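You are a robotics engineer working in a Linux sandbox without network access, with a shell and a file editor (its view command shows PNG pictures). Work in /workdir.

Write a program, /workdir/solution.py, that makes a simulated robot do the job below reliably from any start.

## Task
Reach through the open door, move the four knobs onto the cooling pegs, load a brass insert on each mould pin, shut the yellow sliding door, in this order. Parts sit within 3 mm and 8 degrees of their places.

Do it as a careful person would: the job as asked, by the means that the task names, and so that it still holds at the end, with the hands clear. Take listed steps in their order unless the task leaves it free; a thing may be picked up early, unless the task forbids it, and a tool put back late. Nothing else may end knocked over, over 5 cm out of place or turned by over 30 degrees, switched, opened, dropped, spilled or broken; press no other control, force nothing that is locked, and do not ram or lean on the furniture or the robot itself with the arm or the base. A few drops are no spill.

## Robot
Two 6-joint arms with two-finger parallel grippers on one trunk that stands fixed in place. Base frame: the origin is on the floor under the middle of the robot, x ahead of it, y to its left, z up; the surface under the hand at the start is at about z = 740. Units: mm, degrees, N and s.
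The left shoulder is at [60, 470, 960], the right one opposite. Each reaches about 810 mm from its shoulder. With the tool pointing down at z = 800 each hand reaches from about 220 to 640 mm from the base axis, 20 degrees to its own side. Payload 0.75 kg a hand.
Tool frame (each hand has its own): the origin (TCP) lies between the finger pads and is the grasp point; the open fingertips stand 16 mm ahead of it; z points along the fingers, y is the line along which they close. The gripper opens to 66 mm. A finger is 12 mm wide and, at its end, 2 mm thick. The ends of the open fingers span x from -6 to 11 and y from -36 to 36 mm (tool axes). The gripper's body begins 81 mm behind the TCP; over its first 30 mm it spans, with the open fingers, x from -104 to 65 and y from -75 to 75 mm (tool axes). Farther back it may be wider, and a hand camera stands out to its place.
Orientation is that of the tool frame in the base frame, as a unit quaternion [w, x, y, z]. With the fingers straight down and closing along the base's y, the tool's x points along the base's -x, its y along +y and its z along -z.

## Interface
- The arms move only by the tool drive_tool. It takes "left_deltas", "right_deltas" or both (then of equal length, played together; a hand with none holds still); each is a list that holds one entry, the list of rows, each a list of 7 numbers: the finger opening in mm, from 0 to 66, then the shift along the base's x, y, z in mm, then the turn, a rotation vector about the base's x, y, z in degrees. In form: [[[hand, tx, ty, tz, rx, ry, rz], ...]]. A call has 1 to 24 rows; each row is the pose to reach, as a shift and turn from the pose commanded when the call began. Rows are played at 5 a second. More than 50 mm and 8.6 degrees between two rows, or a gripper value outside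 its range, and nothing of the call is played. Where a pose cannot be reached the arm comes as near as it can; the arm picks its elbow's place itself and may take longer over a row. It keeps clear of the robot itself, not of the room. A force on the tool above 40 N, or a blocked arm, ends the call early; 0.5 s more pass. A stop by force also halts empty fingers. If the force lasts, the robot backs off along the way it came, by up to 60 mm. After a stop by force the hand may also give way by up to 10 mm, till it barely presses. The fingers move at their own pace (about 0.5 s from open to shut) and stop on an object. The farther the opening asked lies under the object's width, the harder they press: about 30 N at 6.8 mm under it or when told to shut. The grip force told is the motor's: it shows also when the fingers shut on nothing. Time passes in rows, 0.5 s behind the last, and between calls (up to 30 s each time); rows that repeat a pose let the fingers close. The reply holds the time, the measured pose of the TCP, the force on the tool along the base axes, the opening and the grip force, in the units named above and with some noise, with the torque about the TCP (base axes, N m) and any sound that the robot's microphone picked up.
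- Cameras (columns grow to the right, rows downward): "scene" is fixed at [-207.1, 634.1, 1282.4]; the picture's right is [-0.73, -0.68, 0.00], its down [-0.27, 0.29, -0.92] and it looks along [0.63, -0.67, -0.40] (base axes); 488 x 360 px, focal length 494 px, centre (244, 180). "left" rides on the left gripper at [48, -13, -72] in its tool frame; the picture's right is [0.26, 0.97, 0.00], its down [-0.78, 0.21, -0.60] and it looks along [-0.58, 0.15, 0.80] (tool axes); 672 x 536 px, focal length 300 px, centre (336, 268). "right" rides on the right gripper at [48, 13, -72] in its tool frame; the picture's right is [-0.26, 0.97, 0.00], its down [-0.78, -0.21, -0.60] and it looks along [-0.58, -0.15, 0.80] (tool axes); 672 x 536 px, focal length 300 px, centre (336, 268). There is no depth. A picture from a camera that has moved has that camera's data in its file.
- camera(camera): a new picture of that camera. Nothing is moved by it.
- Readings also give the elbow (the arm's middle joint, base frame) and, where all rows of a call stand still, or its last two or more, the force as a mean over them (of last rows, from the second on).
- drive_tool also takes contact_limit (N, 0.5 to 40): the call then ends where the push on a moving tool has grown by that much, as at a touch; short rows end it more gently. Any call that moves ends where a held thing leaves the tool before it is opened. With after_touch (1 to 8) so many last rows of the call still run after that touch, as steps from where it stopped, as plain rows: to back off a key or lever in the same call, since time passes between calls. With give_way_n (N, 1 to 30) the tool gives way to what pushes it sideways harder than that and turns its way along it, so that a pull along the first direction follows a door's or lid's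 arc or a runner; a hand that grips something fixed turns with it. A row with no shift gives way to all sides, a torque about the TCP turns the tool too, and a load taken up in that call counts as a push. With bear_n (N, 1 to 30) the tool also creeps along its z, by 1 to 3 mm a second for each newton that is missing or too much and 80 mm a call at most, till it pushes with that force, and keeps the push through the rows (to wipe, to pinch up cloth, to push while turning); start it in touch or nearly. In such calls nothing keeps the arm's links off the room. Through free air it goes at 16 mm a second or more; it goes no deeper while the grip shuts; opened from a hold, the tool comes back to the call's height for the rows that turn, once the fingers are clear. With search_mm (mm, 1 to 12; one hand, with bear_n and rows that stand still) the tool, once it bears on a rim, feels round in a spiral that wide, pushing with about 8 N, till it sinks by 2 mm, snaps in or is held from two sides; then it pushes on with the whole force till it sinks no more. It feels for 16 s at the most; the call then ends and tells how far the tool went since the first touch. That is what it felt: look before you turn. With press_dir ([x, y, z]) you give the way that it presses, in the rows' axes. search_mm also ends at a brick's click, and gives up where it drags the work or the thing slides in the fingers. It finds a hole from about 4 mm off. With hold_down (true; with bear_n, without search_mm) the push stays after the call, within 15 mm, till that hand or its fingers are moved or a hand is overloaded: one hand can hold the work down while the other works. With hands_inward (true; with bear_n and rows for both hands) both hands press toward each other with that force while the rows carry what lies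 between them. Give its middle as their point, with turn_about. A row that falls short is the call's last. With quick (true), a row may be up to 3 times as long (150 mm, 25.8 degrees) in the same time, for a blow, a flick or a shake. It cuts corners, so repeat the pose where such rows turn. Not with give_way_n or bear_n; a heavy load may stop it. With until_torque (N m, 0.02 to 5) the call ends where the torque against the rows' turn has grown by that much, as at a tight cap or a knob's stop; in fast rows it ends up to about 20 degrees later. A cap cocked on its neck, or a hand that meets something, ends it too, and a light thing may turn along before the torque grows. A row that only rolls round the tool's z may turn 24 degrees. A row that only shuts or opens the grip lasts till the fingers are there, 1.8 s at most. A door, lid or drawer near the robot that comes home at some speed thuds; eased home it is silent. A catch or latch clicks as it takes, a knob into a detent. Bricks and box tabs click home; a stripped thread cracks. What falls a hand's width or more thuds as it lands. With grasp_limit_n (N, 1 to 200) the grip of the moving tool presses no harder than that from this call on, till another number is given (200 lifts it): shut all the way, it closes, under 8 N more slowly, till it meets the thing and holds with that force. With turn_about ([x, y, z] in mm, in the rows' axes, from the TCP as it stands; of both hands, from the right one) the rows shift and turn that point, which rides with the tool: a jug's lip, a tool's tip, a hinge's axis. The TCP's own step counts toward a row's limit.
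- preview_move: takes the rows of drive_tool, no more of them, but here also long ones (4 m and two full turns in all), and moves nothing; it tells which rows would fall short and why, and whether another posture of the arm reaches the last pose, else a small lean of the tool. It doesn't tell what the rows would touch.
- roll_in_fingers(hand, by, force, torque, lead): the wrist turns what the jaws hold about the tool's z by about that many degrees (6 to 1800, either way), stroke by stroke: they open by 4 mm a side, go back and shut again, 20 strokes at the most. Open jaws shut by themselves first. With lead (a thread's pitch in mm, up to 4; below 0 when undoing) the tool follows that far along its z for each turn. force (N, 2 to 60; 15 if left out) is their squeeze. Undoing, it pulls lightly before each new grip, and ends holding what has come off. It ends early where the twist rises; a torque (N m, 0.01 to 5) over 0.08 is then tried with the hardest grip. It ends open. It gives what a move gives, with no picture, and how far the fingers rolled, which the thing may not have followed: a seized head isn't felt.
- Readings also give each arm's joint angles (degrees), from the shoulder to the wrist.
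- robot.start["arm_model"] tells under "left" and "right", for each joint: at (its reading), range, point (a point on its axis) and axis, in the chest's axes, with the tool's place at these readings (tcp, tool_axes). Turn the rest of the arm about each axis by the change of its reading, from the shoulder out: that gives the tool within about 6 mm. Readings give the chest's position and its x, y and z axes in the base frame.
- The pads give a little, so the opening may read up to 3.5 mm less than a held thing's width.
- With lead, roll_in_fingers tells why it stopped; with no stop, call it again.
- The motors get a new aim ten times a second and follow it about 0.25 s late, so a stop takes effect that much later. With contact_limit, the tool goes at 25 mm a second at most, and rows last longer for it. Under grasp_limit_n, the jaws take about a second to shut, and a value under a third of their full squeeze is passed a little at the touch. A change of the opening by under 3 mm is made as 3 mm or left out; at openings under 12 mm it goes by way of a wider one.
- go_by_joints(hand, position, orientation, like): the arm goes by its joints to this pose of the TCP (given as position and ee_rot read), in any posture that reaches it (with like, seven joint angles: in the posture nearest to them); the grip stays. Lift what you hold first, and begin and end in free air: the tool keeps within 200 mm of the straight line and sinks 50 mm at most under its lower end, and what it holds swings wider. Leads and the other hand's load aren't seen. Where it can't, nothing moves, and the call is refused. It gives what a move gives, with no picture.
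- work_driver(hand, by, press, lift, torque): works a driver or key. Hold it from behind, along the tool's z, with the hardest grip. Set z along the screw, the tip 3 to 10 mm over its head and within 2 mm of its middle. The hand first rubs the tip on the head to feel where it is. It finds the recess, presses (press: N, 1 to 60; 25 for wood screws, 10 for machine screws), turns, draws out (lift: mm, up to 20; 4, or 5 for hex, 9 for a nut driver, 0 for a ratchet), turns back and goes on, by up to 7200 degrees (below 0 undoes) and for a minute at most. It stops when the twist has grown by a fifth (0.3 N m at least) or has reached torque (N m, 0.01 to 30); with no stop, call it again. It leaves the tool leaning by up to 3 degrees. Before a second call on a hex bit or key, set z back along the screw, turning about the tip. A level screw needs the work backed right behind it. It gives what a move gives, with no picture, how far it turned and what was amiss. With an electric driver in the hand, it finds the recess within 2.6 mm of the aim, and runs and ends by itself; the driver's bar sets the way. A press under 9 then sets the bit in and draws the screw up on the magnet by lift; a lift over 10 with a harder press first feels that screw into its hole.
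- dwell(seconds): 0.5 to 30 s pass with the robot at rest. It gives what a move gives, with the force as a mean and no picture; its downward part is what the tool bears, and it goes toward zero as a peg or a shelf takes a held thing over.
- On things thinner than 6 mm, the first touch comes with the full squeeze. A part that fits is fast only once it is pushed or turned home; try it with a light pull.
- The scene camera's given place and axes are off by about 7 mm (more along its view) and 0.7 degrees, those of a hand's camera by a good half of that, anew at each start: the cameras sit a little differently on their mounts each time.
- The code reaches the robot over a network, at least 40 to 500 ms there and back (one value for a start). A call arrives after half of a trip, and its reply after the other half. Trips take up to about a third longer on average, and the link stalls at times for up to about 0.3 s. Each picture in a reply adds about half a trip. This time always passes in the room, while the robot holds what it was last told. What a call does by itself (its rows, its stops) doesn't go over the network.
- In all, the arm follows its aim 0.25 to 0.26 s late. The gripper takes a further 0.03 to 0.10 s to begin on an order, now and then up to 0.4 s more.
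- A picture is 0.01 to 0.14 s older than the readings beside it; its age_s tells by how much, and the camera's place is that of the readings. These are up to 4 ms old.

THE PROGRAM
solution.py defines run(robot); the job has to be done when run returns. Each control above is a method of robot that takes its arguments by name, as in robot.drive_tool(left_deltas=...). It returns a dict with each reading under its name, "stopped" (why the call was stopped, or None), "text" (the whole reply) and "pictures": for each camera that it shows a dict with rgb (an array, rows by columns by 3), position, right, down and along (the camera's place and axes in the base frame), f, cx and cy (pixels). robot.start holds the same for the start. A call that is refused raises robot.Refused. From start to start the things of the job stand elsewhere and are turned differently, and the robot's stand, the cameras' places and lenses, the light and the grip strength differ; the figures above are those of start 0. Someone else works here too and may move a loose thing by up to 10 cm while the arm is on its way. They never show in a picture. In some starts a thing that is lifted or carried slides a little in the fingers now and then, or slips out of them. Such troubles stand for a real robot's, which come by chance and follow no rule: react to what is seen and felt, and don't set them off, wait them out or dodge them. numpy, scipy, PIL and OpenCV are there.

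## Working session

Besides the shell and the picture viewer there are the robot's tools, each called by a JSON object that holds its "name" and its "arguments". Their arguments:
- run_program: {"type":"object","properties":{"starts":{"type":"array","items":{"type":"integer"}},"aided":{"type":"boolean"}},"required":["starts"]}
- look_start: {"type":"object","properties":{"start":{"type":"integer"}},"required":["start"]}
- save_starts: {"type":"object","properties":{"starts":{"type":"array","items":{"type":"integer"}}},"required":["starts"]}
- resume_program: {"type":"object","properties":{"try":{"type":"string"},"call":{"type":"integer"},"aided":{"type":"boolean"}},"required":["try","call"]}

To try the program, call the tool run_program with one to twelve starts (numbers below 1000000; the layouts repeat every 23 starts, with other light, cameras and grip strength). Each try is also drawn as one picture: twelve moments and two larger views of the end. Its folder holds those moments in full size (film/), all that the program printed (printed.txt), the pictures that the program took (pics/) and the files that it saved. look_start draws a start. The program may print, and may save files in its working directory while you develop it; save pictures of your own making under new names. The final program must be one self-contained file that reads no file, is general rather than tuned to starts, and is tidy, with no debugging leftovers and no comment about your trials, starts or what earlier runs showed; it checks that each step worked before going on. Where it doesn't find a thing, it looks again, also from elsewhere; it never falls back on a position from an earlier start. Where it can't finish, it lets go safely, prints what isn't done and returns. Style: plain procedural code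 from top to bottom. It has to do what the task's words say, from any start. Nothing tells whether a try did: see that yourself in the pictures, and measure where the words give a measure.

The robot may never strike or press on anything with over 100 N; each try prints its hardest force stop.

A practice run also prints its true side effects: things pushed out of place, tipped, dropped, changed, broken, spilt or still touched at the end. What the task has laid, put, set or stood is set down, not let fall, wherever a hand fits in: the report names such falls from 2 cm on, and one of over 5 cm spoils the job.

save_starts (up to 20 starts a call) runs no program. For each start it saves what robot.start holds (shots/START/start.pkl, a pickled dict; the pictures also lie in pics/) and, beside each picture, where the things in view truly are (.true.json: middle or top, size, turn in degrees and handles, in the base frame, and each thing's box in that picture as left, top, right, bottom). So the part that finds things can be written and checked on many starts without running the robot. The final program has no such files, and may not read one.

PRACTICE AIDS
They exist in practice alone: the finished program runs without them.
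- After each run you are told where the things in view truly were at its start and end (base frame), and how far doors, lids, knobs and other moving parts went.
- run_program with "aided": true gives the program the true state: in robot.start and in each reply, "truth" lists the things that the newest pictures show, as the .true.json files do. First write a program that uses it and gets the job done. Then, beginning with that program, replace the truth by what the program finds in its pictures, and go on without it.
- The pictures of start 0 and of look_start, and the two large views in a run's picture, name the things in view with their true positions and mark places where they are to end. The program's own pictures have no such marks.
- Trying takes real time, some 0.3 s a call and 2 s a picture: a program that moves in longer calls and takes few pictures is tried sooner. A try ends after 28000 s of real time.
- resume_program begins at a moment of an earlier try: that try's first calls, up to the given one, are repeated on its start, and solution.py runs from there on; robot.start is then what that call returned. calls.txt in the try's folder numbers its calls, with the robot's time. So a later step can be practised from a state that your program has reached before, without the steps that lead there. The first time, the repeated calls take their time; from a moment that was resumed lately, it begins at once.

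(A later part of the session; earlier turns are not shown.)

```bash
cd /workdir; cat src/p4.py; cat dev/t23.py dev/off.py dev/dbg.py build.sh
```

```text
# ---------------------------------------------------------------------------------------------
# Choosing what to do next. A job is its cost, the arm, the part, the attitude of the grip, the
# part's end that is to be the top, and the target (frame and foot) where it is to stand.
# ---------------------------------------------------------------------------------------------
NO_JOB = (np.inf,)


def cheapest(options):
    return min(options, key=lambda option: option[0], default=NO_JOB)


def pose_costs(world, arm, obstacles, positions, attitudes, gap, rises=(4.0, 18.0, HOVER + 8)):
    """What it costs to come down to each of these poses: infinite where the arm doesn't reach or
    has no room. After setbacks the costs vary by chance, so that other ways are tried."""
    joints = np.array([inverse(arm, positions + rise * UP, attitudes) for rise in rises])
    good = reachable(joints).all(0) & (np.ptp(joints, axis=0).max(-1) < 45)
    room = np.full(good.shape, np.inf)
    for level in joints:
        if good.any():
            room[good] = np.minimum(room[good], clearance(arm, obstacles, level[good], gap))
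            good &= room > 1.0
    costs = posture_cost(joints[0]) + (np.maximum(7 - room, 0) / 1.5) ** 2
    costs += 0.7 * min(world.setbacks, 4) * world.random.random(costs.shape)
    return np.where(good, costs, np.inf)


def attitude_costs(world, arm, obstacles, point, gap, yaws=YAWS):
    """What it costs to bring the fingers down on a point, for each yaw and lean."""
    attitudes = hand_attitude(yaws[:, None], LEANS)
    costs = pose_costs(world, arm, obstacles, point - attitudes @ GRIP_POINT, attitudes, gap)
    return costs + ((LEANS - 12) / 25) ** 2


def stand_costs(world, arm, kind, foot, without=()):
    """The least cost, for each lean, of holding a part that stands at this foot."""
    point = foot + UP * (kind.half + kind.grip_at)
    return attitude_costs(world, arm, solids(world, without), point, kind.opening).min(0)


def at_lean(costs, lean):
    return costs[LEANS == lean].min(initial=np.inf)


def raising_costs(world, kind, foot):
    """For each yaw, the cost of standing up a part that lies at this foot with its top that way."""
    quarter, half = np.sum(LEANS < LEANS[0] + 90), len(YAWS) // 2
    costs = []
    for arm in world.arms:
        table = attitude_costs(world, arm, solids(world), foot + UP * kind.radius, kind.opening)
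        costs += [(table[:, :-quarter] + table.min(0)[quarter:]).min(1),
                  np.roll((table[:, quarter:] + table.min(0)[:-quarter]).min(1), half)]
    costs = np.min(costs, axis=0)
    return np.minimum(costs, np.roll(costs, half)) if kind.reversible else costs


def standing(part):
    return part.axis[2] > 0.9


def lying(part):
    return abs(part.axis[2]) < 0.9


def heading_of(axis):
    return np.degrees(np.arctan2(axis[..., 1], axis[..., 0]))


def grip_point(part, top):
    """Where the fingers take a part of which this end is to be the top."""
    return part.centre + part.kind.grip_at * top + 1.5 * lying(part) * UP


def grips(world, arm, part):
    """The ways to take a part: cost, attitude, the end that is to be the top, and the lean with
    which the hand holds it upright. A lying part can also be taken by its ends, to be shifted."""
    if lying(part):
        tilt = 5 * round(angle_between(part.axis, UP) / 5)
        yaws, extra = heading_of(part.axis) + SKEWS, (SKEWS[:, None] / 8) ** 2
        choices = [(end * part.axis, yaws + 90 - 90 * side, end * side * tilt)
                   for end in ((1, -1) if part.kind.reversible else (1,)) for side in (1, -1)]
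        choices += [(part.axis, yaws + 90 * side, np.inf) for side in (1, -1)]
    elif standing(part):
        choices, extra = [(part.axis, YAWS, 0)], 0.0
    else:
        choices, extra = [(part.axis, YAWS, np.inf)], 20.0 * (np.abs(LEANS) < 40)
    obstacles, ways = solids(world, [part]), []
    for top, yaws, turn in choices:
        costs = attitude_costs(world, arm, obstacles, grip_point(part, top), part.kind.opening, yaws)
        ways += [(column.min(), hand_attitude(yaws[column.argmin()], lean), top, lean + turn)
                 for lean, column in zip(LEANS, (costs + extra).T) if np.isfinite(column.min())]
    return ways


def seated_on(world, part):
    """The index of the pin that a part sits on as it should, or None."""
    offsets = part.centre - UP * part.kind.half - pin_places(world, part.kind.goal)
    index = int(np.argmin(np.linalg.norm(offsets, axis=1)))
    return index if standing(part) and np.linalg.norm(offsets[index]) < 5.5 else None


def loose_parts(world, kind):
    return [part for part in parts_of(world, kind) if seated_on(world, part) is None]


def parts_near(world, kind, foot, gap):
    """The parts that leave less than this gap to one of a kind that stands at this foot."""
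    return [part for part in world.parts if not among(part, [arm.held for arm in world.arms])
            and np.linalg.norm((part.centre - foot)[:2]) < part.kind.radius + kind.radius + gap]


def open_pins(world, kind):
    """The pins, each as frame and foot, that are free for a part of this kind."""
    return [(kind.goal, foot) for foot in PINS[kind.goal]
            if not parts_near(world, kind, placed(world.state, kind.goal, foot), 5)]


def free_spots(world, kind):
    """Places on the table, each as frame and foot, where a part can be set down for a while."""
    return [("machine", foot) for foot in SPOTS
            if not parts_near(world, kind, placed(world.state, "machine", foot), 24)]


def direct_job(world, kind):
    """The next part that one arm can take straight to a pin, when all are shared out best."""
    parts, pins = loose_parts(world, kind), open_pins(world, kind)
    jobs = [[NO_JOB] * len(pins) for _ in parts]
    for arm in world.arms:
        stands = [stand_costs(world, arm, kind, placed(world.state, *pin)) for pin in pins]
        for row, part in zip(jobs, parts):
            for (cost, attitude, top, lean), k in product(grips(world, arm, part), range(len(pins))):
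                total = cost + at_lean(stands[k], lean) + 0.15 * arm.parked
                row[k] = cheapest([row[k], (total, arm, part, attitude, top, pins[k])])
    costs = np.array([[min(job[0], 40) for job in row] for row in jobs]).reshape(len(parts), len(pins))
    return cheapest(jobs[i][k] for i, k in zip(*linear_sum_assignment(costs)))


def staging_job(world, part):
    """The best way to set a part down on a free spot: upright and within reach of an arm that can
    take it on to a pin or, failing that, in whatever way it can rest."""
    kind = part.kind
    ways = [(arm, *grip) for arm in world.arms for grip in grips(world, arm, part)]
    jobs = [(cost + ROUGH, arm, part, attitude, top, None) for arm, cost, attitude, top, _ in ways]
    pins = open_pins(world, kind) or [(kind.goal, foot) for foot in PINS[kind.goal]]
    onward = {arm.name: np.min([stand_costs(world, arm, kind, placed(world.state, *pin), world.parts)
                                for pin in pins], axis=0) for arm in world.arms}
    for spot in free_spots(world, kind) if ways else ():
        stands = {arm.name: stand_costs(world, arm, kind, placed(world.state, *spot)) for arm in world.arms}
        later = min(np.min(stands[name] + onward[name]) for name in HANDS)
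        jobs += [(cost + at_lean(stands[arm.name], lean) + later, arm, part, attitude, top, spot)
                 for arm, cost, attitude, top, lean in ways]
    return cheapest(jobs)


def next_job(world, kind):
    """The next move toward having all parts of a kind on their pins."""
    job = cheapest(staging_job(world, part) for foot in pin_places(world, kind.goal)
                   for part in parts_near(world, kind, foot, 8) if part.kind is not kind)
    if job[0] == np.inf:
        job = direct_job(world, kind)
        if job[0] > DEAR * (1 + world.detours):
            awkward = [job[2]] if job[0] < np.inf else loose_parts(world, kind)
            job = cheapest([job, *(staging_job(world, part) for part in awkward)])
    return job
from off import *
def true_world(s):
    w=new_world(SimpleNamespace(start=start(s))); th=truth(s)+[t for t in truth(s+23) if s+23<40] if s+23<40 else truth(s)
    th=list({(t['name'],tuple(np.round(np.array(t['centre'])/5))):t for t in th}.values())
    d=[t for t in th if 'door' in t['name']][0]['centre']; w.state[24:26]=d[0]+81,d[1]-383.4
    for t in th:
        if 'door' in t['name'] or 'leaf' in t['name']: continue
        if any(np.linalg.norm(p.centre-t['centre'])<5 for p in w.parts): continue
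        ax=UP
        if 45<t.get('tilt',0)<135: ax=about(2,t['yaw'])[:,0]
        w.parts.append(SimpleNamespace(kind=KNOB if 'knob' in t['name'] else INSERT,axis=ax,centre=np.array(t['centre'],float),t=t))
    return w
def yl(a): return round(np.degrees(np.arctan2(-a[0,1],a[1,1]))),round(np.degrees(np.arctan2(-a[2,0],-a[2,2])))
def goto(w,arm,pos,att,what):
    t=time.time(); other=other_arm(w,arm)
    other.q=inverse(other,other.shoulder+[150,60*other.side,20],hand_attitude(20*other.side,0)); other.parked=True; arm.parked=False
    g=inverse(arm,pos,att)
    try: p=find_path(w,arm,g); s='%d'%len(p)
    except Setback: s='NOPATH'
    arm.q=g; return '%s %s %.1fs'%(what,s,time.time()-t)
def play_out(w,kinds=(KNOB,INSERT)):
    o=np.array([*w.state[24:26],0])
    for a in w.arms: a.q=inverse(a,a.shoulder+[150,60*a.side,20],hand_attitude(20*a.side,0)); a.parked=True
    for kind in kinds:
        w.turn_of=kind
        for i in range(12):
            if not loose_parts(w,kind): break
            t=time.time(); job=next_job(w,kind); t=time.time()-t
            if job[0]==np.inf: print('   FAIL',[p.centre-o for p in loose_parts(w,kind)]); return False
            c,arm,part,att,top,target=job; arm.gap=arm.opening=part.kind.opening
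            pos=grip_point(part,top)-att@GRIP_POINT; s1=goto(w,arm,pos+HOVER*UP,att,'go'); q=arm.q.copy(); was=part.centre-o
            arm.held=part; arm.gap=2*part.kind.radius-2; arm.opening=0
            arm.grip=((part.centre-pos)@att*[1,0,1],unit(top@att*([0,1,0] if abs(top@att[:,1])>.7 else [1,0,1])))
            try: tg,att2,tilt=choose_target(w,arm,target)
            except Setback as e: print('   FAIL',e); return False
            part.axis=att2@arm.grip[1]; part.centre=placed(w.state,*tg)+UP*resting_height(part.kind,part.axis)
            s2=goto(w,arm,part.centre+(HOVER+6)*UP-att2@arm.grip[0],att2,'carry'); arm.held=None
            w.detours=0 if tg[0]!='machine' else w.detours+1
            print('  %-6s %-5s'%(part.kind.name,arm.name),was.round().astype(int),yl(att),q[3:].round().astype(int),'->',tg[0],tg[1][:2],round(tilt),yl(att2),arm.q[2:].round().astype(int),'cost %.1f %.1fs'%(c,t),s1,s2,'' if tg==target else 'CHANGED')
    return True
if __name__=='__main__':
  for s in range(int(sys.argv[1]),int(sys.argv[2])):
    w=true_world(s); print('==',s,w.state[24:26],len(w.parts),flush=True); play_out(w)
import sys,pickle,time,json,glob
import numpy as np
from geo import sheet,draw,pics,Image,cv2
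from types import SimpleNamespace
for f in sorted(glob.glob('/workdir/src/p[0-9].py')): exec(compile(open(f).read(),f,'exec'))
np.set_printoptions(precision=2,suppress=True,linewidth=170)
def start(s): return pickle.load(open(f'/workdir/shots/{s}/start.pkl','rb'))
def truth(s):
    th={}
    for c in ['scene','left','right']:
        for t in json.load(open(f'/workdir/shots/{s}/pics/000_{c}.true.json'))['things']: th[(t['name'],tuple(t['centre']))]=t
    return list(th.values())
def show(view,s=1):
    im=cv2.resize(np.clip(255*(view.rgb/255)**.75,0,255).astype(np.uint8),None,fx=s,fy=s,interpolation=cv2.INTER_CUBIC)
    if hasattr(view,'free'):
        cs,_=cv2.findContours(view.free,cv2.RETR_LIST,cv2.CHAIN_APPROX_NONE)
        for c in cs: draw(im,c[::3,0]+.5,(0,200,255),s)
    if hasattr(view,'debug'):
        px,ed,fo,no=view.debug[:4]; ok=fo&(abs(((px-ed)*no).sum(1))<1.5)
        for p,o in zip(px*s,ok): cv2.circle(im,(int(p[0]),int(p[1])),1,(0,255,0) if o else (255,0,0),-1)
    return im


import pickle, time, traceback
DBG = dict(views=[], steps=[], notes=[], t0=time.time(), calls=0, truth=None)
np.set_printoptions(precision=1, suppress=True, linewidth=170)
def NOTE(*a):
    print(f"[{DBG['calls']}]", *[round(float(x), 1) if isinstance(x, (float, np.floating)) else x for x in a])
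def TRACE(world, arm, before, reply):
    DBG['steps'].append((DBG['calls'], arm.name, before, arm.q.copy(), arm.command.copy(), arm.gap, arm.force, reply['stopped'], reply['time_s']))
    extra = [l for l in reply['text'].split('\n') if not l.startswith(('left', 'right', 'time_s', 'chest', 'stops so far')) or 'stopped' in l]
    if extra: print(f"[{DBG['calls']}]   ", ' | '.join(extra)[:300])
def TRUE(world, part):
    th = DBG['truth'] or []
    door = [t for t in th if 'door' in t['name']]
    th = [t for t in th if part.kind.name in t['name']]
    if not th or not door: return ()
    if 'off' not in DBG: DBG['off'] = np.array(door[0]['centre'][:2]) + [81, -383.4]
    c = part.centre + np.append(DBG['off'] - world.state[24:26], 0)
    t = min(th, key=lambda t: np.linalg.norm(t['centre'] - c))
    return 'ERR', c - t['centre'], 'tilt', round(angle_between(part.axis, UP)), t.get('tilt')
def SEEN(world, view):
    fits = [(w, f.kind.name, g, f.centre, f.axis, f.score, f.shown, f.debug) for w, v, g, f in [l for l in LOG if l[0] != 'wide']]; LOG.clear()
    DBG['views'].append(dict(call=DBG['calls'], arm=view.arm.name, q=view.q, gap=view.gap, f=view.f, centre=view.centre, jpg=cv2.imencode('.png', view.raw)[1],
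        state=world.state.copy(), cov=world.cov.copy(), debug=view.debug[:4], support=view.support, mounts=[a.mount for a in world.arms], fits=fits, truth=DBG['truth'],
        parts=[(p.kind.name, p.centre.copy(), p.axis.copy(), among(p, [a.held for a in world.arms])) for p in world.parts], grip=view.arm.grip if view.arm.held else None))
    h = [f for f in fits if f[0] == 'held']
    print(f"[{DBG['calls']}] view {len(DBG['views'])-1} {view.arm.name}", ' '.join(f'{a}/{b}' for a, b in view.support.values()), 'K%d I%d' % (len(parts_of(world, KNOB)), len(parts_of(world, INSERT))),
          *(('held', view.arm.grip[0], np.round(np.degrees(np.arctan2(view.arm.grip[1][0], -view.arm.grip[1][2])), 1), np.round(np.degrees(view.arm.grip[1][1]), 1), 'score %.2f shown %.2f' % h[-1][5:7], *TRUE(world, view.arm.held)) if h and view.arm.held else ()))
def SNAP(world):
    import copy
    parts = [dict({k: v for k, v in vars(p).items() if k not in ('view', 'debug')}, kind=p.kind.name) for p in world.parts]
    arms = [dict(vars(a), held=next((i for i, p in enumerate(world.parts) if p is a.held), None)) for a in world.arms]
    rest = {k: v for k, v in vars(world).items() if k not in ('robot', 'arms', 'parts', 'turn_of')}
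    DBG.setdefault('snaps', {})[DBG['calls']] = copy.deepcopy((parts, arms, rest, world.turn_of.name))
def UNSNAP(snap, robot):
    kinds = dict(knob=KNOB, insert=INSERT)
    parts = [SimpleNamespace(**dict(p, kind=kinds[p['kind']], view=None)) for p in snap[0]]
    arms = [SimpleNamespace(**dict(a, held=None if a['held'] is None else parts[a['held']])) for a in snap[1]]
    return SimpleNamespace(robot=robot, parts=parts, arms=arms, turn_of=kinds[snap[3]], **snap[2])
_new_view, _run = new_view, run
def new_view(arm, picture):
    v = _new_view(arm, picture); v.raw = np.asarray(picture['rgb'])[..., :3].astype(np.uint8); return v
class Counting:
    def __init__(s, r): s.r = r; s.start = r.start; s.Refused = r.Refused
    def __getattr__(s, n):
        def f(**k):
            r = getattr(s.r, n)(**k); DBG['calls'] += 1
            if n == 'camera': DBG['truth'] = r.get('truth')
            return r
        return f
def run(robot):
    DBG['start'] = robot.start
    try:
        if RESUME:
            global new_world, find_machine, move_parts
            old = pickle.load(open(RESUME[0], 'rb')); DBG['calls'] = RESUME[1]; DBG['start'] = old['start']
            w = UNSNAP(old['snaps'][RESUME[1]], Counting(robot)); first = w.turn_of
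            new_world = lambda r: w; find_machine = lambda w: None; _mp = move_parts
            move_parts = lambda w, kind: None if (kind is KNOB and first is INSERT) or RESUME[2:] else _mp(w, kind)
        _run(Counting(robot))
    except Exception: print(traceback.format_exc())
    print('real', round(time.time() - DBG['t0']), 'cpu', round(time.process_time()))
    pickle.dump(DBG, open('dbg.pkl', 'wb'))
#!/bin/bash
# build.sh [RUN CALL [door]]
cd /workdir
R=None
if [ -n "$1" ]; then R="('$(ls -d /workdir/runs/$1*| tail -1)/dbg.pkl', $2${3:+, 1})"; fi
(cat src/p[0-9].py; echo; echo "RESUME = $R"; cat dev/dbg.py) > solution.py
python3 -c "import solution"
```

```bash
cd /workdir; cat src/p5.py
```

```text
# ---------------------------------------------------------------------------------------------
# Looking round
# ---------------------------------------------------------------------------------------------
def inspect(world, spot):
    """Take a picture of a point (base frame) from 200 mm or more, with the arm that best can.
    Returns the view, or None if there is no good one."""
    attitudes = hand_attitude(YAWS[::2, None], np.arange(-10.0, 41.0, 10.0)).reshape(-1, 3, 3)
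    choices = []
    for arm, farther in product(world.arms, (0.0, 1.0)):
        positions = spot - attitudes @ (np.array([24.0, 0.0, 135.0]) + farther * np.array([-8, 0, 70]))
        costs = pose_costs(world, arm, solids(world), positions, attitudes, 130.0, (-15.0, 0.0))
        eyes = positions + attitudes @ arm.mount[0]
        costs += ((angle_between(eyes - spot, UP) - 22) / 15) ** 2 + 0.7 * arm.parked + 3 * farther
        hidden = distance_to(solids(world, world.parts, keep_free=False),
                             np.linspace(spot + 25 * UP, eyes, 25)).min(0) < 3
        best = np.argmin(np.where(hidden, np.inf, costs))
        choices.append((np.inf if hidden[best] else costs[best], arm, positions[best], attitudes[best]))
    cost, arm, position, attitude = cheapest(choices)
    if cost == np.inf:
        return None
    arm.opening = 66.0
    travel(world, arm, position, attitude)
    try:
        return look(world, arm)
    except Setback:
        return None


def well_supported(view, frame):
    fitting, shown = view.support[frame]
    return fitting >= 40 and fitting > 0.55 * shown


def fit_machine(world, views):
    """Find the cameras' mounts and the machine in these views, which take turns between the
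    hands. True if the machine fits them."""
    if not all([measure_mount(world, views[k::2]) for k in range(2)]):
        return False
    for view in views:
        measure_attitude(world, view)
    for view in views:
        set_camera(world, view)
    search_frame(world, views, "machine", np.arange(400, 601, 50), np.arange(-250, 251, 50), 50)
    views = [view for view in views if locate(world, view)]
    for view in views:
        study(world, view)
        SEEN(world, view)
    return sum(well_supported(view, "machine") for view in views) >= 2


def find_machine(world):
    """Draw the hands back from the machine and turn them till their pictures show where it is."""
    views = [new_view(arm, world.robot.start["pictures"][arm.name]) for arm in world.arms]
    prior = world.cov
    for x, yaw, lean in ((245, 50, 0), (225, 20, -12), (215, 70, 0), (205, -10, -8), (230, 35, 10)):
        world.state, world.cov, world.parts = np.zeros(len(prior)), prior.copy(), []
        try:
            for arm in world.arms:
                position, axes = forward(arm, arm.q)
                position[0] = x
                go(world, arm, inverse(arm, position, axes))
                go(world, arm, inverse(arm, position, hand_attitude(-arm.side * yaw, lean)))
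            views += [take_view(world, arm) for arm in world.arms]
            if fit_machine(world, views):
                return
        except Setback as trouble:
            print(f"Setback: {trouble}.")
    raise GiveUp("the machine was not found")


def missing(world):
    return [kind for kind in (KNOB, INSERT) if len(parts_of(world, kind)) < 4]


def search(world):
    """Look from place after place till all the parts are known, nearest to the last loss first."""
    spots = [(-160, y, TABLE_Z) for y in (300, 150, 0, -200, 430, -380)]
    spots += [(-10, y, 780) for y in (145, -145)] + [(110, 0, 835), (-270, 150, 740), (-270, -150, 740)]
    spots.insert(0 if among(KNOB, missing(world)) else 4, (0, 0, MOULD_Z))
    spots = list(placed(world.state, "machine", spots))
    if world.lost_at is not None:
        spots.insert(0, np.append(world.lost_at[:2], floor_under(world, world.lost_at)))
        spots.sort(key=lambda spot: np.linalg.norm((spot - world.lost_at)[:2]))
    world.searched = True
    for spot in spots:
        if missing(world):
            inspect(world, spot)
            world.knob_lost |= among(KNOB, missing(world))
    if missing(world):
        world.setbacks += 2
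        raise Setback(f"not all {missing(world)[0].name}s were found")


def look_again(world, parts):
    """Look at each of these parts anew, and forget those that don't show. Where one lies in the
    room kept for the leaflet, the leaflet must stand farther back."""
    for part in parts:
        part.view, part.distance = None, np.inf
    for part in parts:
        before = part.centre
        if part.view is None:
            inspect(world, part.centre)
        origin, axes = frame_pose(world.state, "machine")
        x, y, _ = (part.centre - origin) @ axes
        if part.view is None:
            forget(world, part)
        elif y < LEAFLET_ROOM[0][1][1] and np.linalg.norm(part.centre - before) < 5:
            back = x + part.kind.radius + 8 - LEAFLET_ROOM[0][0][0]
            world.leaflet_back = max(world.leaflet_back, min(back, 115.0))


# ---------------------------------------------------------------------------------------------
# Taking a part and setting it down
# ---------------------------------------------------------------------------------------------
def roomy_grip(world, arm, part, attitude, top):
    """The grip point, moved aside a little if that gives the fingers more room."""
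    shifts = np.pad(grid(np.arange(-2.0, 2.1), np.arange(-2.0, 2.1)), ((0, 0), (0, 1)))
    points = grip_point(part, top) + shifts
    joints = inverse(arm, points - attitude @ GRIP_POINT + 3 * UP, attitude)
    room = clearance(arm, solids(world, [part]), joints, part.kind.opening)
    return points[np.argmax(np.minimum(room, 4.5) - 0.3 * np.linalg.norm(shifts, axis=1))]


def reach_round(world, arm, point, attitude):
    """Bring the open fingers down on a point."""
    glide(world, arm, point - attitude @ GRIP_POINT + 18 * UP, attitude)
    for _ in range(14):
        position, axes = tool_pose(world, arm)
        miss = point - position - axes @ GRIP_POINT
        aside = np.linalg.norm(miss[:2])
        if (aside < 1.3 and abs(miss[2]) < 1.6) or np.linalg.norm(strain(arm)) > 18:
            break
        nudge(world, arm, np.append(miss[:2], max(miss[2], -7.0 if aside < 3.5 else -1.0)))
    NOTE("at grip", miss)
    if np.linalg.norm(miss) > 4:
        raise Setback("the fingers do not get round the part")


def pick(world, arm, part, attitude, top):
    kind, planned, axis = part.kind, part.centre, part.axis
    arm.opening = kind.opening
    travel(world, arm, grip_point(part, top) - attitude @ GRIP_POINT + HOVER * UP, attitude)
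    part.distance = np.inf
    if look(world, arm) is not part.view:
        look_again(world, [part])
        raise Setback(f"the {kind.name} is not where it was")
    sense = np.sign(part.axis @ axis) if kind.reversible else 1.0
    if np.linalg.norm(part.centre - planned) > 6 or angle_between(sense * part.axis, axis) > 12:
        raise Setback(f"the {kind.name} lies otherwise than it seemed")
    if lying(part):
        turn = about(2, np.degrees(np.cross(axis, sense * part.axis)[2]))
        attitude, top = turn @ attitude, turn @ top
    reach_round(world, arm, roomy_grip(world, arm, part, attitude, top), attitude)
    look(world, arm)
    position, axes = tool_pose(world, arm)
    set_fingers(world, arm, 2 * kind.radius + 5)
    set_fingers(world, arm, 0.0)
    NOTE("gap", arm.gap, (part.centre - position) @ axes)
    if not kind.gaps[0] < arm.gap < kind.gaps[1]:
        raise Setback(f"the fingers missed the {kind.name}")
    by_ends = abs(top @ axes[:, 1]) > 0.7
    arm.held = part
    arm.grip = ((part.centre - position) @ axes * [1, 0, 1],
                unit(top @ axes * ([0, 1, 0] if by_ends else [1, 0, 1])))
    carry_along(world, arm)
    glide(world, arm, position + HOVER * UP, axes)
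    look(world, arm)


def held_foot(part):
    """The point on the floor that the held part would rest over if it were let go as it is."""
    if standing(part):
        return part.centre - part.axis * part.kind.half
    return part.centre - UP * resting_height(part.kind, part.axis)


def tilted_to(attitudes, held_axis, tilt):
    """These attitudes, each turned by as little as gives the held part this tilt."""
    axes = attitudes @ held_axis
    return rotation(unit(np.cross(UP, axes)) * (tilt - angle_between(axes, UP))[..., None]) @ attitudes


def put_attitude(world, arm, target, tilt):
    """The cost and the attitude of the best way to set the held part down with this tilt. A part
    is laid down so that it can be stood up next."""
    kind, foot = arm.held.kind, placed(world.state, *target)
    attitudes = hand_attitude(YAWS[:, None], LEANS).reshape(-1, 3, 3)
    errors = np.abs(angle_between(attitudes @ arm.grip[1], UP) - tilt)
    if errors.min() > 10:
        return np.inf, None
    attitudes = tilted_to(attitudes[errors < errors.min() + 1], arm.grip[1], tilt)
    positions = foot + UP * resting_height(kind, attitudes[0] @ arm.grip[1]) - attitudes @ arm.grip[0]
    empty = SimpleNamespace(**{**vars(arm), "held": None})
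    costs = pose_costs(world, empty, solids(world), positions, attitudes, arm.gap + RELEASE)
    costs += (angle_between(attitudes[..., 2], -UP) / 40) ** 2
    if 45 < tilt < 135 and costs.min() < np.inf:
        costs += np.interp(heading_of(attitudes @ arm.grip[1]), YAWS,
                           np.minimum(raising_costs(world, kind, foot), 60), period=360)
    return costs.min(), attitudes[costs.argmin()]


def choose_target(world, arm, wanted):
    """Where and how to set the held part down: upright on the wanted target if it can still go
    there, else on another pin or a free spot, else on its side or head. Returns the target, the
    attitude and the part's tilt."""
    kind = arm.held.kind
    spots = free_spots(world, kind)
    pins = open_pins(world, kind) if kind is world.turn_of else []
    for tilt, targets in ((0.0, pins + spots), (angle_between(postures(kind)[1], UP), spots), (180.0, spots)):
        choices = []
        for target in targets:
            cost, attitude = put_attitude(world, arm, target, tilt)
            cost += 0 if target == wanted else 6 if target in pins else 25
            choices.append((cost, target, attitude, tilt))
        if cheapest(choices)[0] < np.inf:
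            return cheapest(choices)[1:]
    raise Setback(f"there is no place for the {kind.name}")


def lower(world, arm, target, pin):
    """Lower the held part over a pin of this height. Returns how far above the floor it stops."""
    stalls, lined_up = 0, 0
    for _ in range(40):
        miss = placed(world.state, *target) - held_foot(arm.held)
        height, aside = -miss[2], np.linalg.norm(miss[:2])
        NOTE("lower", miss, stalls, strain(arm), arm.force)
        if height < 1.0 or stalls >= (2 if height < 4 else 5) or np.linalg.norm(strain(arm)) > 22:
            break
        drop = min(4.0, height + 1)
        if height < pin - 4 or not pin:
            miss[:2] = 0
        elif height > pin + 5:
            drop = min(8.0, height - pin - 3)
        elif aside > 0.9 + 0.1 * lined_up and height > pin + 0.5:
            drop, lined_up = height - pin - 3, lined_up + 1
        nudge(world, arm, np.append(miss[:2], -drop))
        sunk = height + (placed(world.state, *target) - held_foot(arm.held))[2]
        stalls = stalls + 1 if drop >= 2 and sunk < 0.8 else 0
    return height


def put(world, arm, wanted):
    part = arm.held
    target, attitude, tilt = choose_target(world, arm, wanted)
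    NOTE("put", target, tilt, attitude[:, 2])
    pin = PIN_HEIGHT.get(target[0], 0.0)

    def above(axes, height):
        rest = resting_height(part.kind, axes @ arm.grip[1])
        return placed(world.state, *target) + UP * (rest + height) - axes @ arm.grip[0]

    travel(world, arm, above(attitude, HOVER + 6), attitude)
    look(world, arm)
    if parts_near(world, part.kind, placed(world.state, *target), 3):
        raise Setback(f"something is in the {part.kind.name}'s place")
    for _ in range(4):
        if abs(angle_between(part.axis, UP) - tilt) > 15:
            raise Setback(f"the {part.kind.name} has turned in the fingers")
        attitude = tilted_to(tool_pose(world, arm)[1], arm.grip[1], tilt)
        glide(world, arm, above(attitude, pin + 13), attitude)
        look(world, arm)
        height = lower(world, arm, target, pin)
        relax(world, arm)
        if height < 5:
            break
    else:
        raise Setback(f"the {part.kind.name} does not go down")
    let_go(world, arm)
    world.detours = 0 if pin else world.detours + 1
    if look(world, arm) is not part.view:
        look_again(world, [part])


def let_go(world, arm):
    part, arm.held = arm.held, None
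    part.distance = np.inf
    part.axis = min(postures(part.kind), key=lambda axis: angle_between(axis, part.axis))
    set_fingers(world, arm, min(arm.gap + RELEASE, 66.0))
    position, axes = tool_pose(world, arm)
    glide(world, arm, position + HOVER * UP, axes)


def recover(world, trouble):
    """After a setback: note what was dropped, and bring the working hand up into free air."""
    print(f"Setback: {trouble}.")
    world.setbacks += 1
    for arm in (arm for arm in world.arms if not arm.parked):
        relax(world, arm)
        if arm.held and arm.gap < arm.held.kind.gaps[0]:
            forget(world, arm.held)
            world.knob_lost |= arm.held.kind is KNOB
            arm.held = None
        if arm.held is None:
            set_fingers(world, arm, max(arm.opening, min(max(arm.gap + RELEASE, 34.0), 66.0)))
        position, axes = tool_pose(world, arm)
        rises = np.arange(0.0, 41.0, 10.0)
        room = clearance(arm, solids(world), inverse(arm, position + np.outer(rises, UP), axes), arm.gap)
        rise = rises[np.argmax(np.minimum(room, 10))]
        if rise:
            with suppress(Setback):
                glide(world, arm, position + rise * UP, axes)


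def all_seated(world, kind):
    return len({seated_on(world, part) for part in parts_of(world, kind)} - {None}) == 4


def confirm(world, kind):
    """Look at the parts of a kind once more; True if each shows on its pin."""
    for part in parts_of(world, kind):
        part.view, part.distance = None, np.inf
    inspect(world, pin_places(world, kind.goal).mean(0))
    look_again(world, [part for part in parts_of(world, kind) if part.view is None])
    return all_seated(world, kind)


def move_parts(world, kind):
    """Bring the four parts of a kind onto their pins, and see that they are there."""
    world.turn_of, world.setbacks, target = kind, 0, None
    for _ in range(80):
        SNAP(world)
        holding = [arm for arm in world.arms if arm.held]
        try:
            if holding:
                put(world, holding[0], target)
                world.setbacks = max(world.setbacks - 2, 0)
            elif all_seated(world, kind):
                if confirm(world, kind):
                    return
            elif (missing(world) and not world.searched) or not loose_parts(world, kind):
                search(world)
            else:
                job = next_job(world, kind)
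                if job[0] == np.inf:
                    look_again(world, loose_parts(world, kind))
                    raise Setback(f"no {kind.name} can be reached")
                _, arm, part, attitude, top, target = job
                NOTE("job", job[0], arm.name, part.kind.name, part.centre, part.axis, target, attitude[:, 2])
                pick(world, arm, part, attitude, top)
        except Setback as trouble:
            recover(world, trouble)
            if world.setbacks > 14:
                break
    raise GiveUp(f"not all {kind.name}s are on their pins")


# ---------------------------------------------------------------------------------------------
# The door
# ---------------------------------------------------------------------------------------------
def door_gap(world):
    return DOOR_TRAVEL + world.state[frame_slice("door")][1]


def door_way(world):
    return -frame_pose(world.state, "door")[1][:, 1]


def handle_pose(world, axes):
    """Where the TCP is when it holds the handle."""
    return placed(world.state, "door", HANDLE) - axes @ HANDLE_GRIP


def door_job(world):
    """The arm and attitude that can slide the door farthest, and how far that is."""
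    slides = np.linspace(0, door_gap(world) + 25, 14)
    moving, fixed = solids(world, ["handle"]), solids(world, DOOR_BOXES)
    jobs = []
    for arm, yaw, lean in product(world.arms, np.arange(-70, 71, 10), np.arange(30, 81, 10)):
        axes = hand_attitude(yaw, lean)
        joints = inverse(arm, handle_pose(world, axes) + np.outer(slides, door_way(world)), axes)
        before = inverse(arm, handle_pose(world, axes) - np.outer([0, 30, 60], axes[:, 2]), axes)
        if reachable(before).all() and clearance(arm, moving, before, 50.0).min() > 7:
            good = reachable(joints) & (clearance(arm, fixed, joints, 50.0) > 15)
            good &= np.abs(np.diff(joints, axis=0, prepend=joints[:1])).max(1) < 30
            count = int(np.cumprod(good).sum())
            if count > 2:
                cost = posture_cost(joints[:count]).max() + (yaw / 45) ** 2 + len(slides) - count
                cost += 8 * (count < len(slides)) + 0.7 * world.setbacks * world.random.random()
                jobs.append((cost, arm, axes, slides[count - 1]))
    if not jobs:
        raise Setback("the door's handle cannot be reached")
    return cheapest(jobs)[1:]


def push_door(world, arm, goal):
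    """Slide the gripped door till its gap is this small or it goes no farther; ease it home."""
    stalls = 0
    for _ in range(40):
        rest, near_home = door_gap(world) - goal, door_gap(world) < 35
        if rest < 3 or stalls >= 3 or arm.gap < 5:
            break
        step = min(rest, 5.0) if near_home else min(rest, door_gap(world) - 25, 100.0)
        position, axes = tool_pose(world, arm)
        glide(world, arm, position + step * door_way(world), axes, pace=2.0 if near_home else 8.0)
        gone = (tool_pose(world, arm)[0] - position) @ door_way(world)
        world.state[frame_slice("door").start + 1] -= gone
        stalls = stalls + 1 if gone < 1.0 else 0
        NOTE("slide", step, gone, door_gap(world), arm.force, arm.gap)
        if not near_home:
            relax(world, arm)


def slide_door(world):
    arm, axes, reach = door_job(world)
    NOTE("door", arm.name, axes[:, 2], reach, door_gap(world))
    arm.opening = 50.0
    travel(world, arm, handle_pose(world, axes) - 60 * axes[:, 2], axes)
    look(world, arm)
    try:
        glide(world, arm, handle_pose(world, axes) - 25 * axes[:, 2], axes)
        glide(world, arm, handle_pose(world, axes), axes)
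        for _ in range(2):
            nudge(world, arm, handle_pose(world, axes) - tool_pose(world, arm)[0])
        set_fingers(world, arm, 0.0)
        NOTE("handle gap", arm.gap)
        if not HANDLE_RADIUS < arm.gap < 2 * HANDLE_RADIUS + 6:
            raise Setback("the fingers missed the handle")
        push_door(world, arm, max(door_gap(world) - reach + 10, -15.0))
    finally:
        world.cov[frame_slice("door"), frame_slice("door")] += np.diag([0.0, 8.0 ** 2, 0.0])
        relax(world, arm)
        set_fingers(world, arm, 50.0)
        position, axes = tool_pose(world, arm)
        glide(world, arm, position - 60 * axes[:, 2], axes)


def shut_door(world):
    """Slide the door by its handle till a picture shows it shut."""
    world.setbacks = 0
    for _ in range(8):
        SNAP(world)
        try:
            slide_door(world)
            view = inspect(world, placed(world.state, "door", (-120.0, 195.6, 760.0)))
            NOTE("door seen", view and view.support, door_gap(world))
            if view and well_supported(view, "door") and door_gap(world) < 3:
                return
        except Setback as trouble:
            recover(world, trouble)
    raise GiveUp("the door is not shut")


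# ---------------------------------------------------------------------------------------------
# The job
# ---------------------------------------------------------------------------------------------
def set_down(world, arm):
    """Put what a hand holds on a free spot or, failing that, straight down."""
    with suppress(Setback):
        put(world, arm, None)
    if arm.held:
        origin, axes = frame_pose(world.state, "machine")
        foot = np.append(arm.held.centre[:2], floor_under(world, arm.held.centre))
        with suppress(Setback):
            lower(world, arm, ("machine", (foot - origin) @ axes), 0.0)
        relax(world, arm)
        let_go(world, arm)


def withdraw(world):
    """Let go of everything and take both hands away."""
    for arm in sorted(world.arms, key=lambda arm: arm.parked):
        for _ in range(3):
            try:
                if arm.held:
                    set_down(world, arm)
                if not arm.parked:
                    park(world, arm)
            except Setback as trouble:
                recover(world, trouble)


def run(robot):
    world = new_world(robot)
    try:
        find_machine(world)
    except GiveUp as trouble:
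        print(f"Nothing is done: {trouble}.")
        return
    steps = ["the knobs are not all on the cooling pegs", "the inserts are not all on the mould pins",
             "the door is not shut"]
    try:
        move_parts(world, KNOB)
        steps.pop(0)
        move_parts(world, INSERT)
        move_parts(world, KNOB)
        steps.pop(0)
        shut_door(world)
        steps.pop(0)
    except GiveUp as trouble:
        print(f"Giving up: {trouble}.")
    withdraw(world)
    print("Not done: " + "; ".join(steps) + "." if steps else "Done.")
```

```bash
cd /workdir; cat src/p2.py
```

```text
# ---------------------------------------------------------------------------------------------
# Finding the knobs and inserts
# ---------------------------------------------------------------------------------------------
def grid(xs, ys):
    return np.stack(np.meshgrid(xs, ys), axis=-1).reshape(-1, 2)


def resting_height(kind, axis):
    """How far above the floor the middle of a part lies."""
    return max(r * np.hypot(axis[0], axis[1]) - h * axis[2] for r, h in kind.rings)


def postures(kind):
    """The axes with which a part can rest: standing, lying and on its head."""
    (foot, low), (top, high) = kind.rings[:2]
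    lying = unit(np.array([high - low, 0.0, top - foot]))
    if kind.reversible:
        return [UP, *(about(2, np.arange(0, 180, 22.5)) @ lying)]
    return [UP, *(about(2, np.arange(0, 360, 30)) @ lying), -UP]


def likeness(view, kind):
    """For each pixel from 0 to 1, how much its surroundings have the colour of such a part."""
    red, green, blue = np.log(view.rgb + 10).transpose(2, 0, 1)
    if kind is INSERT:
        alike = (green - blue > 0.33) & (green - blue < 1.4) & (red - green > 0.04)
    else:
        alike = (np.abs(red - blue) < 0.25) & (green > np.log(45))
    return cv2.blur(alike.astype(np.float32), (7, 7))


def part_outlines(camera, kind, centre, axis):
    """A part's outline and, if it shows, an insert's bore, each as colour, points and normals."""
    corners = np.concatenate([circle(centre + h * axis, axis, r) for r, h in kind.rings])
    outlines = [(kind.colour, *round_outline(camera, corners, 60))]
    facing = unit(camera.position - centre) @ axis
    if kind is INSERT and abs(facing) > 0.25:
        bore = circle(centre + np.sign(facing) * BORE_END * axis, axis, BORE_RADIUS)
        outlines.append((-REDDISH, *round_outline(camera, bore, 24)))
    return outlines


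def well_placed(view, points):
    """Which points the camera sees from near enough and from well above."""
    sight = points - view.camera.position
    distance = np.linalg.norm(sight, axis=-1)
    return (distance < 480) & (sight @ view.camera.axes[:, 2] > 35) & (-sight[..., 2] > 0.4 * distance)


def resting_on(world, kind, spots, axis):
    """The middles of parts that rest on these spots with this axis."""
    return np.column_stack([spots[:, :2], floor_under(world, spots) + resting_height(kind, axis)])


def rough_scores(view, kind, centres, axis):
    """How well the picture shows a part with this axis at each of these places."""
    camera = view.camera
    scores = np.full(len(centres), -1.0)
    near = sample(view.likeness[kind.name], project(camera, centres)) > 0.15
    near |= ~in_picture(view, centres)
    if near.any():
        sight = centres[near] - camera.position
        first = unit(np.cross(sight, camera.axes[:, 0]))
        turn = np.linspace(0, 2 * np.pi, 20, endpoint=False)[:, None, None]
        outward = np.cos(turn) * first + np.sin(turn) * unit(np.cross(sight, first))
        radial = unit(outward - (outward @ axis)[..., None] * axis)
        rims = np.array([h * axis + r * radial for r, h in kind.rings])
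        farthest = np.argmax(np.sum(rims * outward, axis=-1), axis=0)
        points = centres[near] + np.take_along_axis(rims, farthest[None, ..., None], 0)[0]
        normals = unit(project(camera, points + outward) - project(camera, points))
        match, shown = outline_match(view, points, normals, kind.colour, 2.5)
        scores[near] = np.sum(match * shown, axis=0) / np.maximum(shown.sum(0), 14)
    return scores


def fluting(view, centre, axis):
    """From -1 to 1, how well the brightness round the wall of a knob repeats from flute to flute."""
    wall = np.array([circle(centre + h * axis, axis, 19.7 - 0.13 * h, 8 * FLUTES) for h in (-10, -6, -2, 2, 5)])
    facing = np.sum(unit(wall[2] - centre + 4.6 * axis) * unit(view.camera.position - wall[2]), axis=1)
    shade = np.log(sample(view.rgb, project(view.camera, wall)) @ BRIGHT + 10).mean(0)
    ripple = np.clip(shade - np.mean([np.roll(shade, k) for k in range(-4, 4)], axis=0), -0.15, 0.15)
    ripple *= np.clip(facing / 0.3, 0, 1) * in_picture(view, wall).all(0)
    return ripple @ np.roll(ripple, 8) / (ripple @ ripple + 0.01)


def fit_part(view, obstacles, kind, centre, axis, spread, reaches):
    """Fit a part to a view, from a guess with the covariance of its shift and turn. The score
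    tells how well it fits and shown how much of it is in sight, both from 0 to 1."""
    camera = view.camera
    per_mm = view.f / np.linalg.norm(centre - camera.position)
    estimate, cov = np.zeros(6), spread
    for reach in reaches:
        turn = rotation(estimate[3:])
        outlines = part_outlines(camera, kind, centre + estimate[:3], turn @ axis)
        points, normals = (np.concatenate([o[k] for o in outlines]) for k in (1, 2))
        reach = max(2.0, reach * per_mm)
        edges, found = (np.concatenate(column) for column in zip(
            *(find_edges(view, project(camera, p), n, colour, reach) for colour, p, n in outlines)))
        shown = in_picture(view, points) & in_sight(view.camera.position, obstacles, points)
        offsets = (points - centre - estimate[:3]) @ turn

        def misses(x):
            pixels = project(camera, centre + x[:3] + offsets @ rotation(x[3:]).T)
            return np.sum((pixels - edges) * normals, axis=1)[found & shown] / 2.0

        estimate, cov = fit_step(misses, estimate, np.zeros(6), spread, reach / 4)
    match = np.concatenate([outline_match(view, p, n, colour, 2.0)[0] for colour, p, n in outlines])
    close = np.zeros(len(points))
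    close[found & shown] = np.exp(-(2.0 * misses(estimate) / (0.7 + 0.4 * per_mm)) ** 2)
    merit = np.where(match > 0, match * (0.3 + 0.7 * close), match) * shown
    centre, axis = centre + estimate[:3], rotation(estimate[3:]) @ axis
    inside = centre + 0.55 * (points[:60] - centre)[shown[:60]]
    alike = sample(view.likeness[kind.name], project(camera, inside)).sum() / max(len(inside), 1)
    score = merit[:60].sum() / max(shown[:60].sum(), 30)
    score += fluting(view, centre, axis) if kind is KNOB else merit[60:].sum() / 48
    return SimpleNamespace(kind=kind, centre=centre, axis=axis, cov=cov, shown=shown[:60].mean(),
                           score=score * min(1.0, alike / 0.4), distance=view.f / per_mm, doubt=0,
                           debug=(project(camera, points), edges, found & shown, normals))


def resting_spread(axis):
    """The covariance of a guess at a part that rests on a level surface."""
    return np.diag(np.square([3.0, 3.0, 0.3, 0.5, 0.5, 0.5 if abs(axis[2]) > 0.9 else 12.0]))


def best_fit(world, view, obstacles, kind, near, axes):
    """The place near a spot, and the posture among these, that fit the view best."""
    steps = np.linspace(-1, 1, 9) * (3 + kind.radius / 3)
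    spots = near[:2] + grid(steps, steps)
    guesses = []
    for axis in axes:
        centres = resting_on(world, kind, spots, axis)
        scores = rough_scores(view, kind, centres, axis)
        guesses.append((scores.max(), centres[np.argmax(scores)], axis))
    guesses[1:] = sorted(guesses[1:], key=lambda guess: -guess[0])[:2]
    fits = [fit_part(view, obstacles, kind, centre, axis, resting_spread(axis), (2.5, 1.5, 1.0))
            for _, centre, axis in guesses]
    return max(fits, key=lambda fit: fit.score * min(1.0, fit.shown + 0.25) + 0.1 * fit.axis[2])


def parts_of(world, kind):
    return [part for part in world.parts if part.kind is kind]


def forget(world, part):
    """A part is no longer where it was; it has to be searched for, beginning there."""
    world.parts = [other for other in world.parts if other is not part]
    world.lost_at, world.searched = part.centre, False


def in_the_way(world, view, without=(), keep_free=False):
    """The obstacles that may hide something from a view, with what its own hand holds."""
    held = view.arm.held
    extra = [part_cone(held, 1.5)] if held and not among(held, without) else []
    return solids(world, without, extra, keep_free)


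def check_part(world, view, part):
    """Measure a known part anew if the view shows it well; doubt it if it isn't there."""
    distance = np.linalg.norm(part.centre - view.camera.position)
    points = part_outlines(view.camera, part.kind, part.centre, part.axis)[0][1]
    if not well_placed(view, part.centre) or in_picture(view, points).mean() < 0.5:
        return
    obstacles = in_the_way(world, view, (part, "pins"))
    shown = np.mean(in_picture(view, points) & in_sight(view.camera.position, obstacles, points))
    if shown < (0.5 if distance < 150 else 0.7):
        return
    fit = best_fit(world, view, obstacles, part.kind, part.centre, [part.axis])
    if fit.score < part.kind.sure and (part.kind is INSERT or world.knob_lost):
        fit = best_fit(world, view, obstacles, part.kind, part.centre, postures(part.kind))
    LOG.append(("check", view, part.centre, fit))
    if fit.score > part.kind.likely:
        moved = np.linalg.norm(fit.centre - part.centre) > 5 and fit.score > part.kind.sure
        if moved or distance < max(150, 1.2 * part.distance):
            vars(part).update(vars(fit), view=view)
        part.doubt = 0
    elif shown > 0.75:
        part.doubt += 1


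def find_parts(world, view, kind, spots, axes):
    """Add the parts of a kind that the view shows on these spots and that aren't known yet."""
    spots = placed(world.state, "machine", np.pad(spots, ((0, 0), (0, 1))))[:, :2]
    centres = np.column_stack([spots, floor_under(world, spots) + kind.half])
    hopeful = well_placed(view, centres) & in_picture(view, centres)
    hopeful &= sample(view.likeness[kind.name], project(view.camera, centres)) > 0.15
    obstacles, centres = in_the_way(world, view, ("pins",)), centres[hopeful]
    centres = centres[distance_to(obstacles, centres + UP * kind.radius) > 0.6 * kind.radius]
    scores = np.max([rough_scores(view, kind, resting_on(world, kind, centres, axis), axis)
                     for axis in axes], axis=0)
    centres, scores = centres[scores > 0.4], scores[scores > 0.4]
    scores *= in_sight(view.camera.position, obstacles, centres + UP * kind.half)
    for _ in range(14):
        if not scores.any():
            break
        guess = centres[np.argmax(scores)]
        fit = best_fit(world, view, in_the_way(world, view, ("pins",)), kind, guess, axes)
        LOG.append(("find", view, guess, fit))
        apart = all(np.linalg.norm(fit.centre - part.centre) > 0.85 * (kind.radius + part.kind.radius)
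                    for part in world.parts)
        real = apart and fit.shown > 0.7 and fit.score > kind.sure
        if real:
            fit.view = view
            world.parts.append(fit)
        scores[np.linalg.norm(centres - guess, axis=1) < kind.radius * (1.7 if real else 0.8)] = 0


def measure_held(world, view):
    """Measure how the held part sits between the fingers; it may have slid, most likely down."""
    arm, part = view.arm, view.arm.held
    position, axes = view.camera.tool
    centre, axis = position + axes @ arm.grip[0], axes @ arm.grip[1]
    whole = SimpleNamespace(**{**vars(view), "free": np.ones_like(view.free)})
    obstacles = in_the_way(world, view, (part, "pins"))
    frame = np.column_stack([unit(np.cross(axes[:, 1], UP)), axes[:, 1], UP])

    def unlikeliness(centres, tilted):
        return (np.linalg.norm((centres - centre) @ frame / [30, 10, 150], axis=-1)
                + angle_between(tilted, axis) / 150)

    def fit_from(centre, axis, spread):
        spread = block_diag(frame, frame) * spread
        return fit_part(whole, obstacles, part.kind, centre, axis, spread @ spread.T, (1.5, 1.0, 0.7))

    centres = centre + grid(np.arange(-9, 9.1, 1.0), np.arange(-18, 9.1, 0.75)) @ frame[:, ::2].T
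    guesses = []
    for tilted in rotation(np.outer(range(-45, 46, 9), axes[:, 1])) @ axis:
        scores = rough_scores(whole, part.kind, centres, tilted) - unlikeliness(centres, tilted)
        guesses.append((scores.max(), centres[np.argmax(scores)], tilted))
    fits = [fit_from(centre, axis, (0.6, 0.7, 1.0, 1.0, 2.0, 1.0))]
    fits += [fit_from(*guess[1:], (1.0, 0.7, 2.0, 1.0, 4.0, 1.0))
             for guess in sorted(guesses, key=lambda guess: -guess[0])[:3]]
    fit = max(fits, key=lambda fit: fit.score - unlikeliness(fit.centre, fit.axis))
    LOG.append(("held", view, centre, fit))
    vars(part).update(vars(fit), view=view)
    arm.grip = (fit.centre - position) @ axes, fit.axis @ axes


def locate(world, view):
    """Fit the equipment to a view, allowing for greater errors of the arm if need be. True if it
    fits; a view that doesn't changes nothing."""
    state, cov = world.state, world.cov
    for doubt in (0.0, 1.0):
        joints = np.arange(view.arm.index, view.arm.index + 6)
        world.cov[joints, joints] += doubt * np.square([0.3, 0.4, 0.4, 1.0, 1.0, 1.0])
        view.support = measure_place(world, view)
        fitting, shown = np.sum(list(view.support.values()), axis=0)
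        if fitting >= 0.45 * shown:
            return True
        world.state, world.cov = state, cov
    return False


def study(world, view):
    """Take from a view all that it tells about the equipment and the parts."""
    origin, axes = frame_pose(world.state, "machine")
    if not locate(world, view):
        raise Setback("the picture does not match the machine")
    for part in world.parts:
        part.centre = placed(world.state, "machine", (part.centre - origin) @ axes)
    view.likeness = {kind.name: likeness(view, kind) for kind in (KNOB, INSERT)}
    if view.arm.held:
        measure_held(world, view)
    for part in sorted(world.parts, key=lambda p: np.linalg.norm(p.centre - view.camera.position)):
        if not among(part, [arm.held for arm in world.arms]):
            check_part(world, view, part)
    for part in world.parts:
        if part.doubt >= 2:
            forget(world, part)
    if len(parts_of(world, KNOB)) < 4:
        spots = np.vstack([grid(range(-60, 61, 3), range(-81, 82, 3)), np.array(PINS["cooling"])[:, :2]])
        find_parts(world, view, KNOB, spots, [UP])
    if len(parts_of(world, KNOB)) < 4 and world.knob_lost:
        find_parts(world, view, KNOB, grid(range(-320, 200, 4), range(-500, 600, 4)), postures(KNOB))
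    find_parts(world, view, INSERT, grid(range(-320, 200, 3), range(-500, 600, 3)), postures(INSERT))
```

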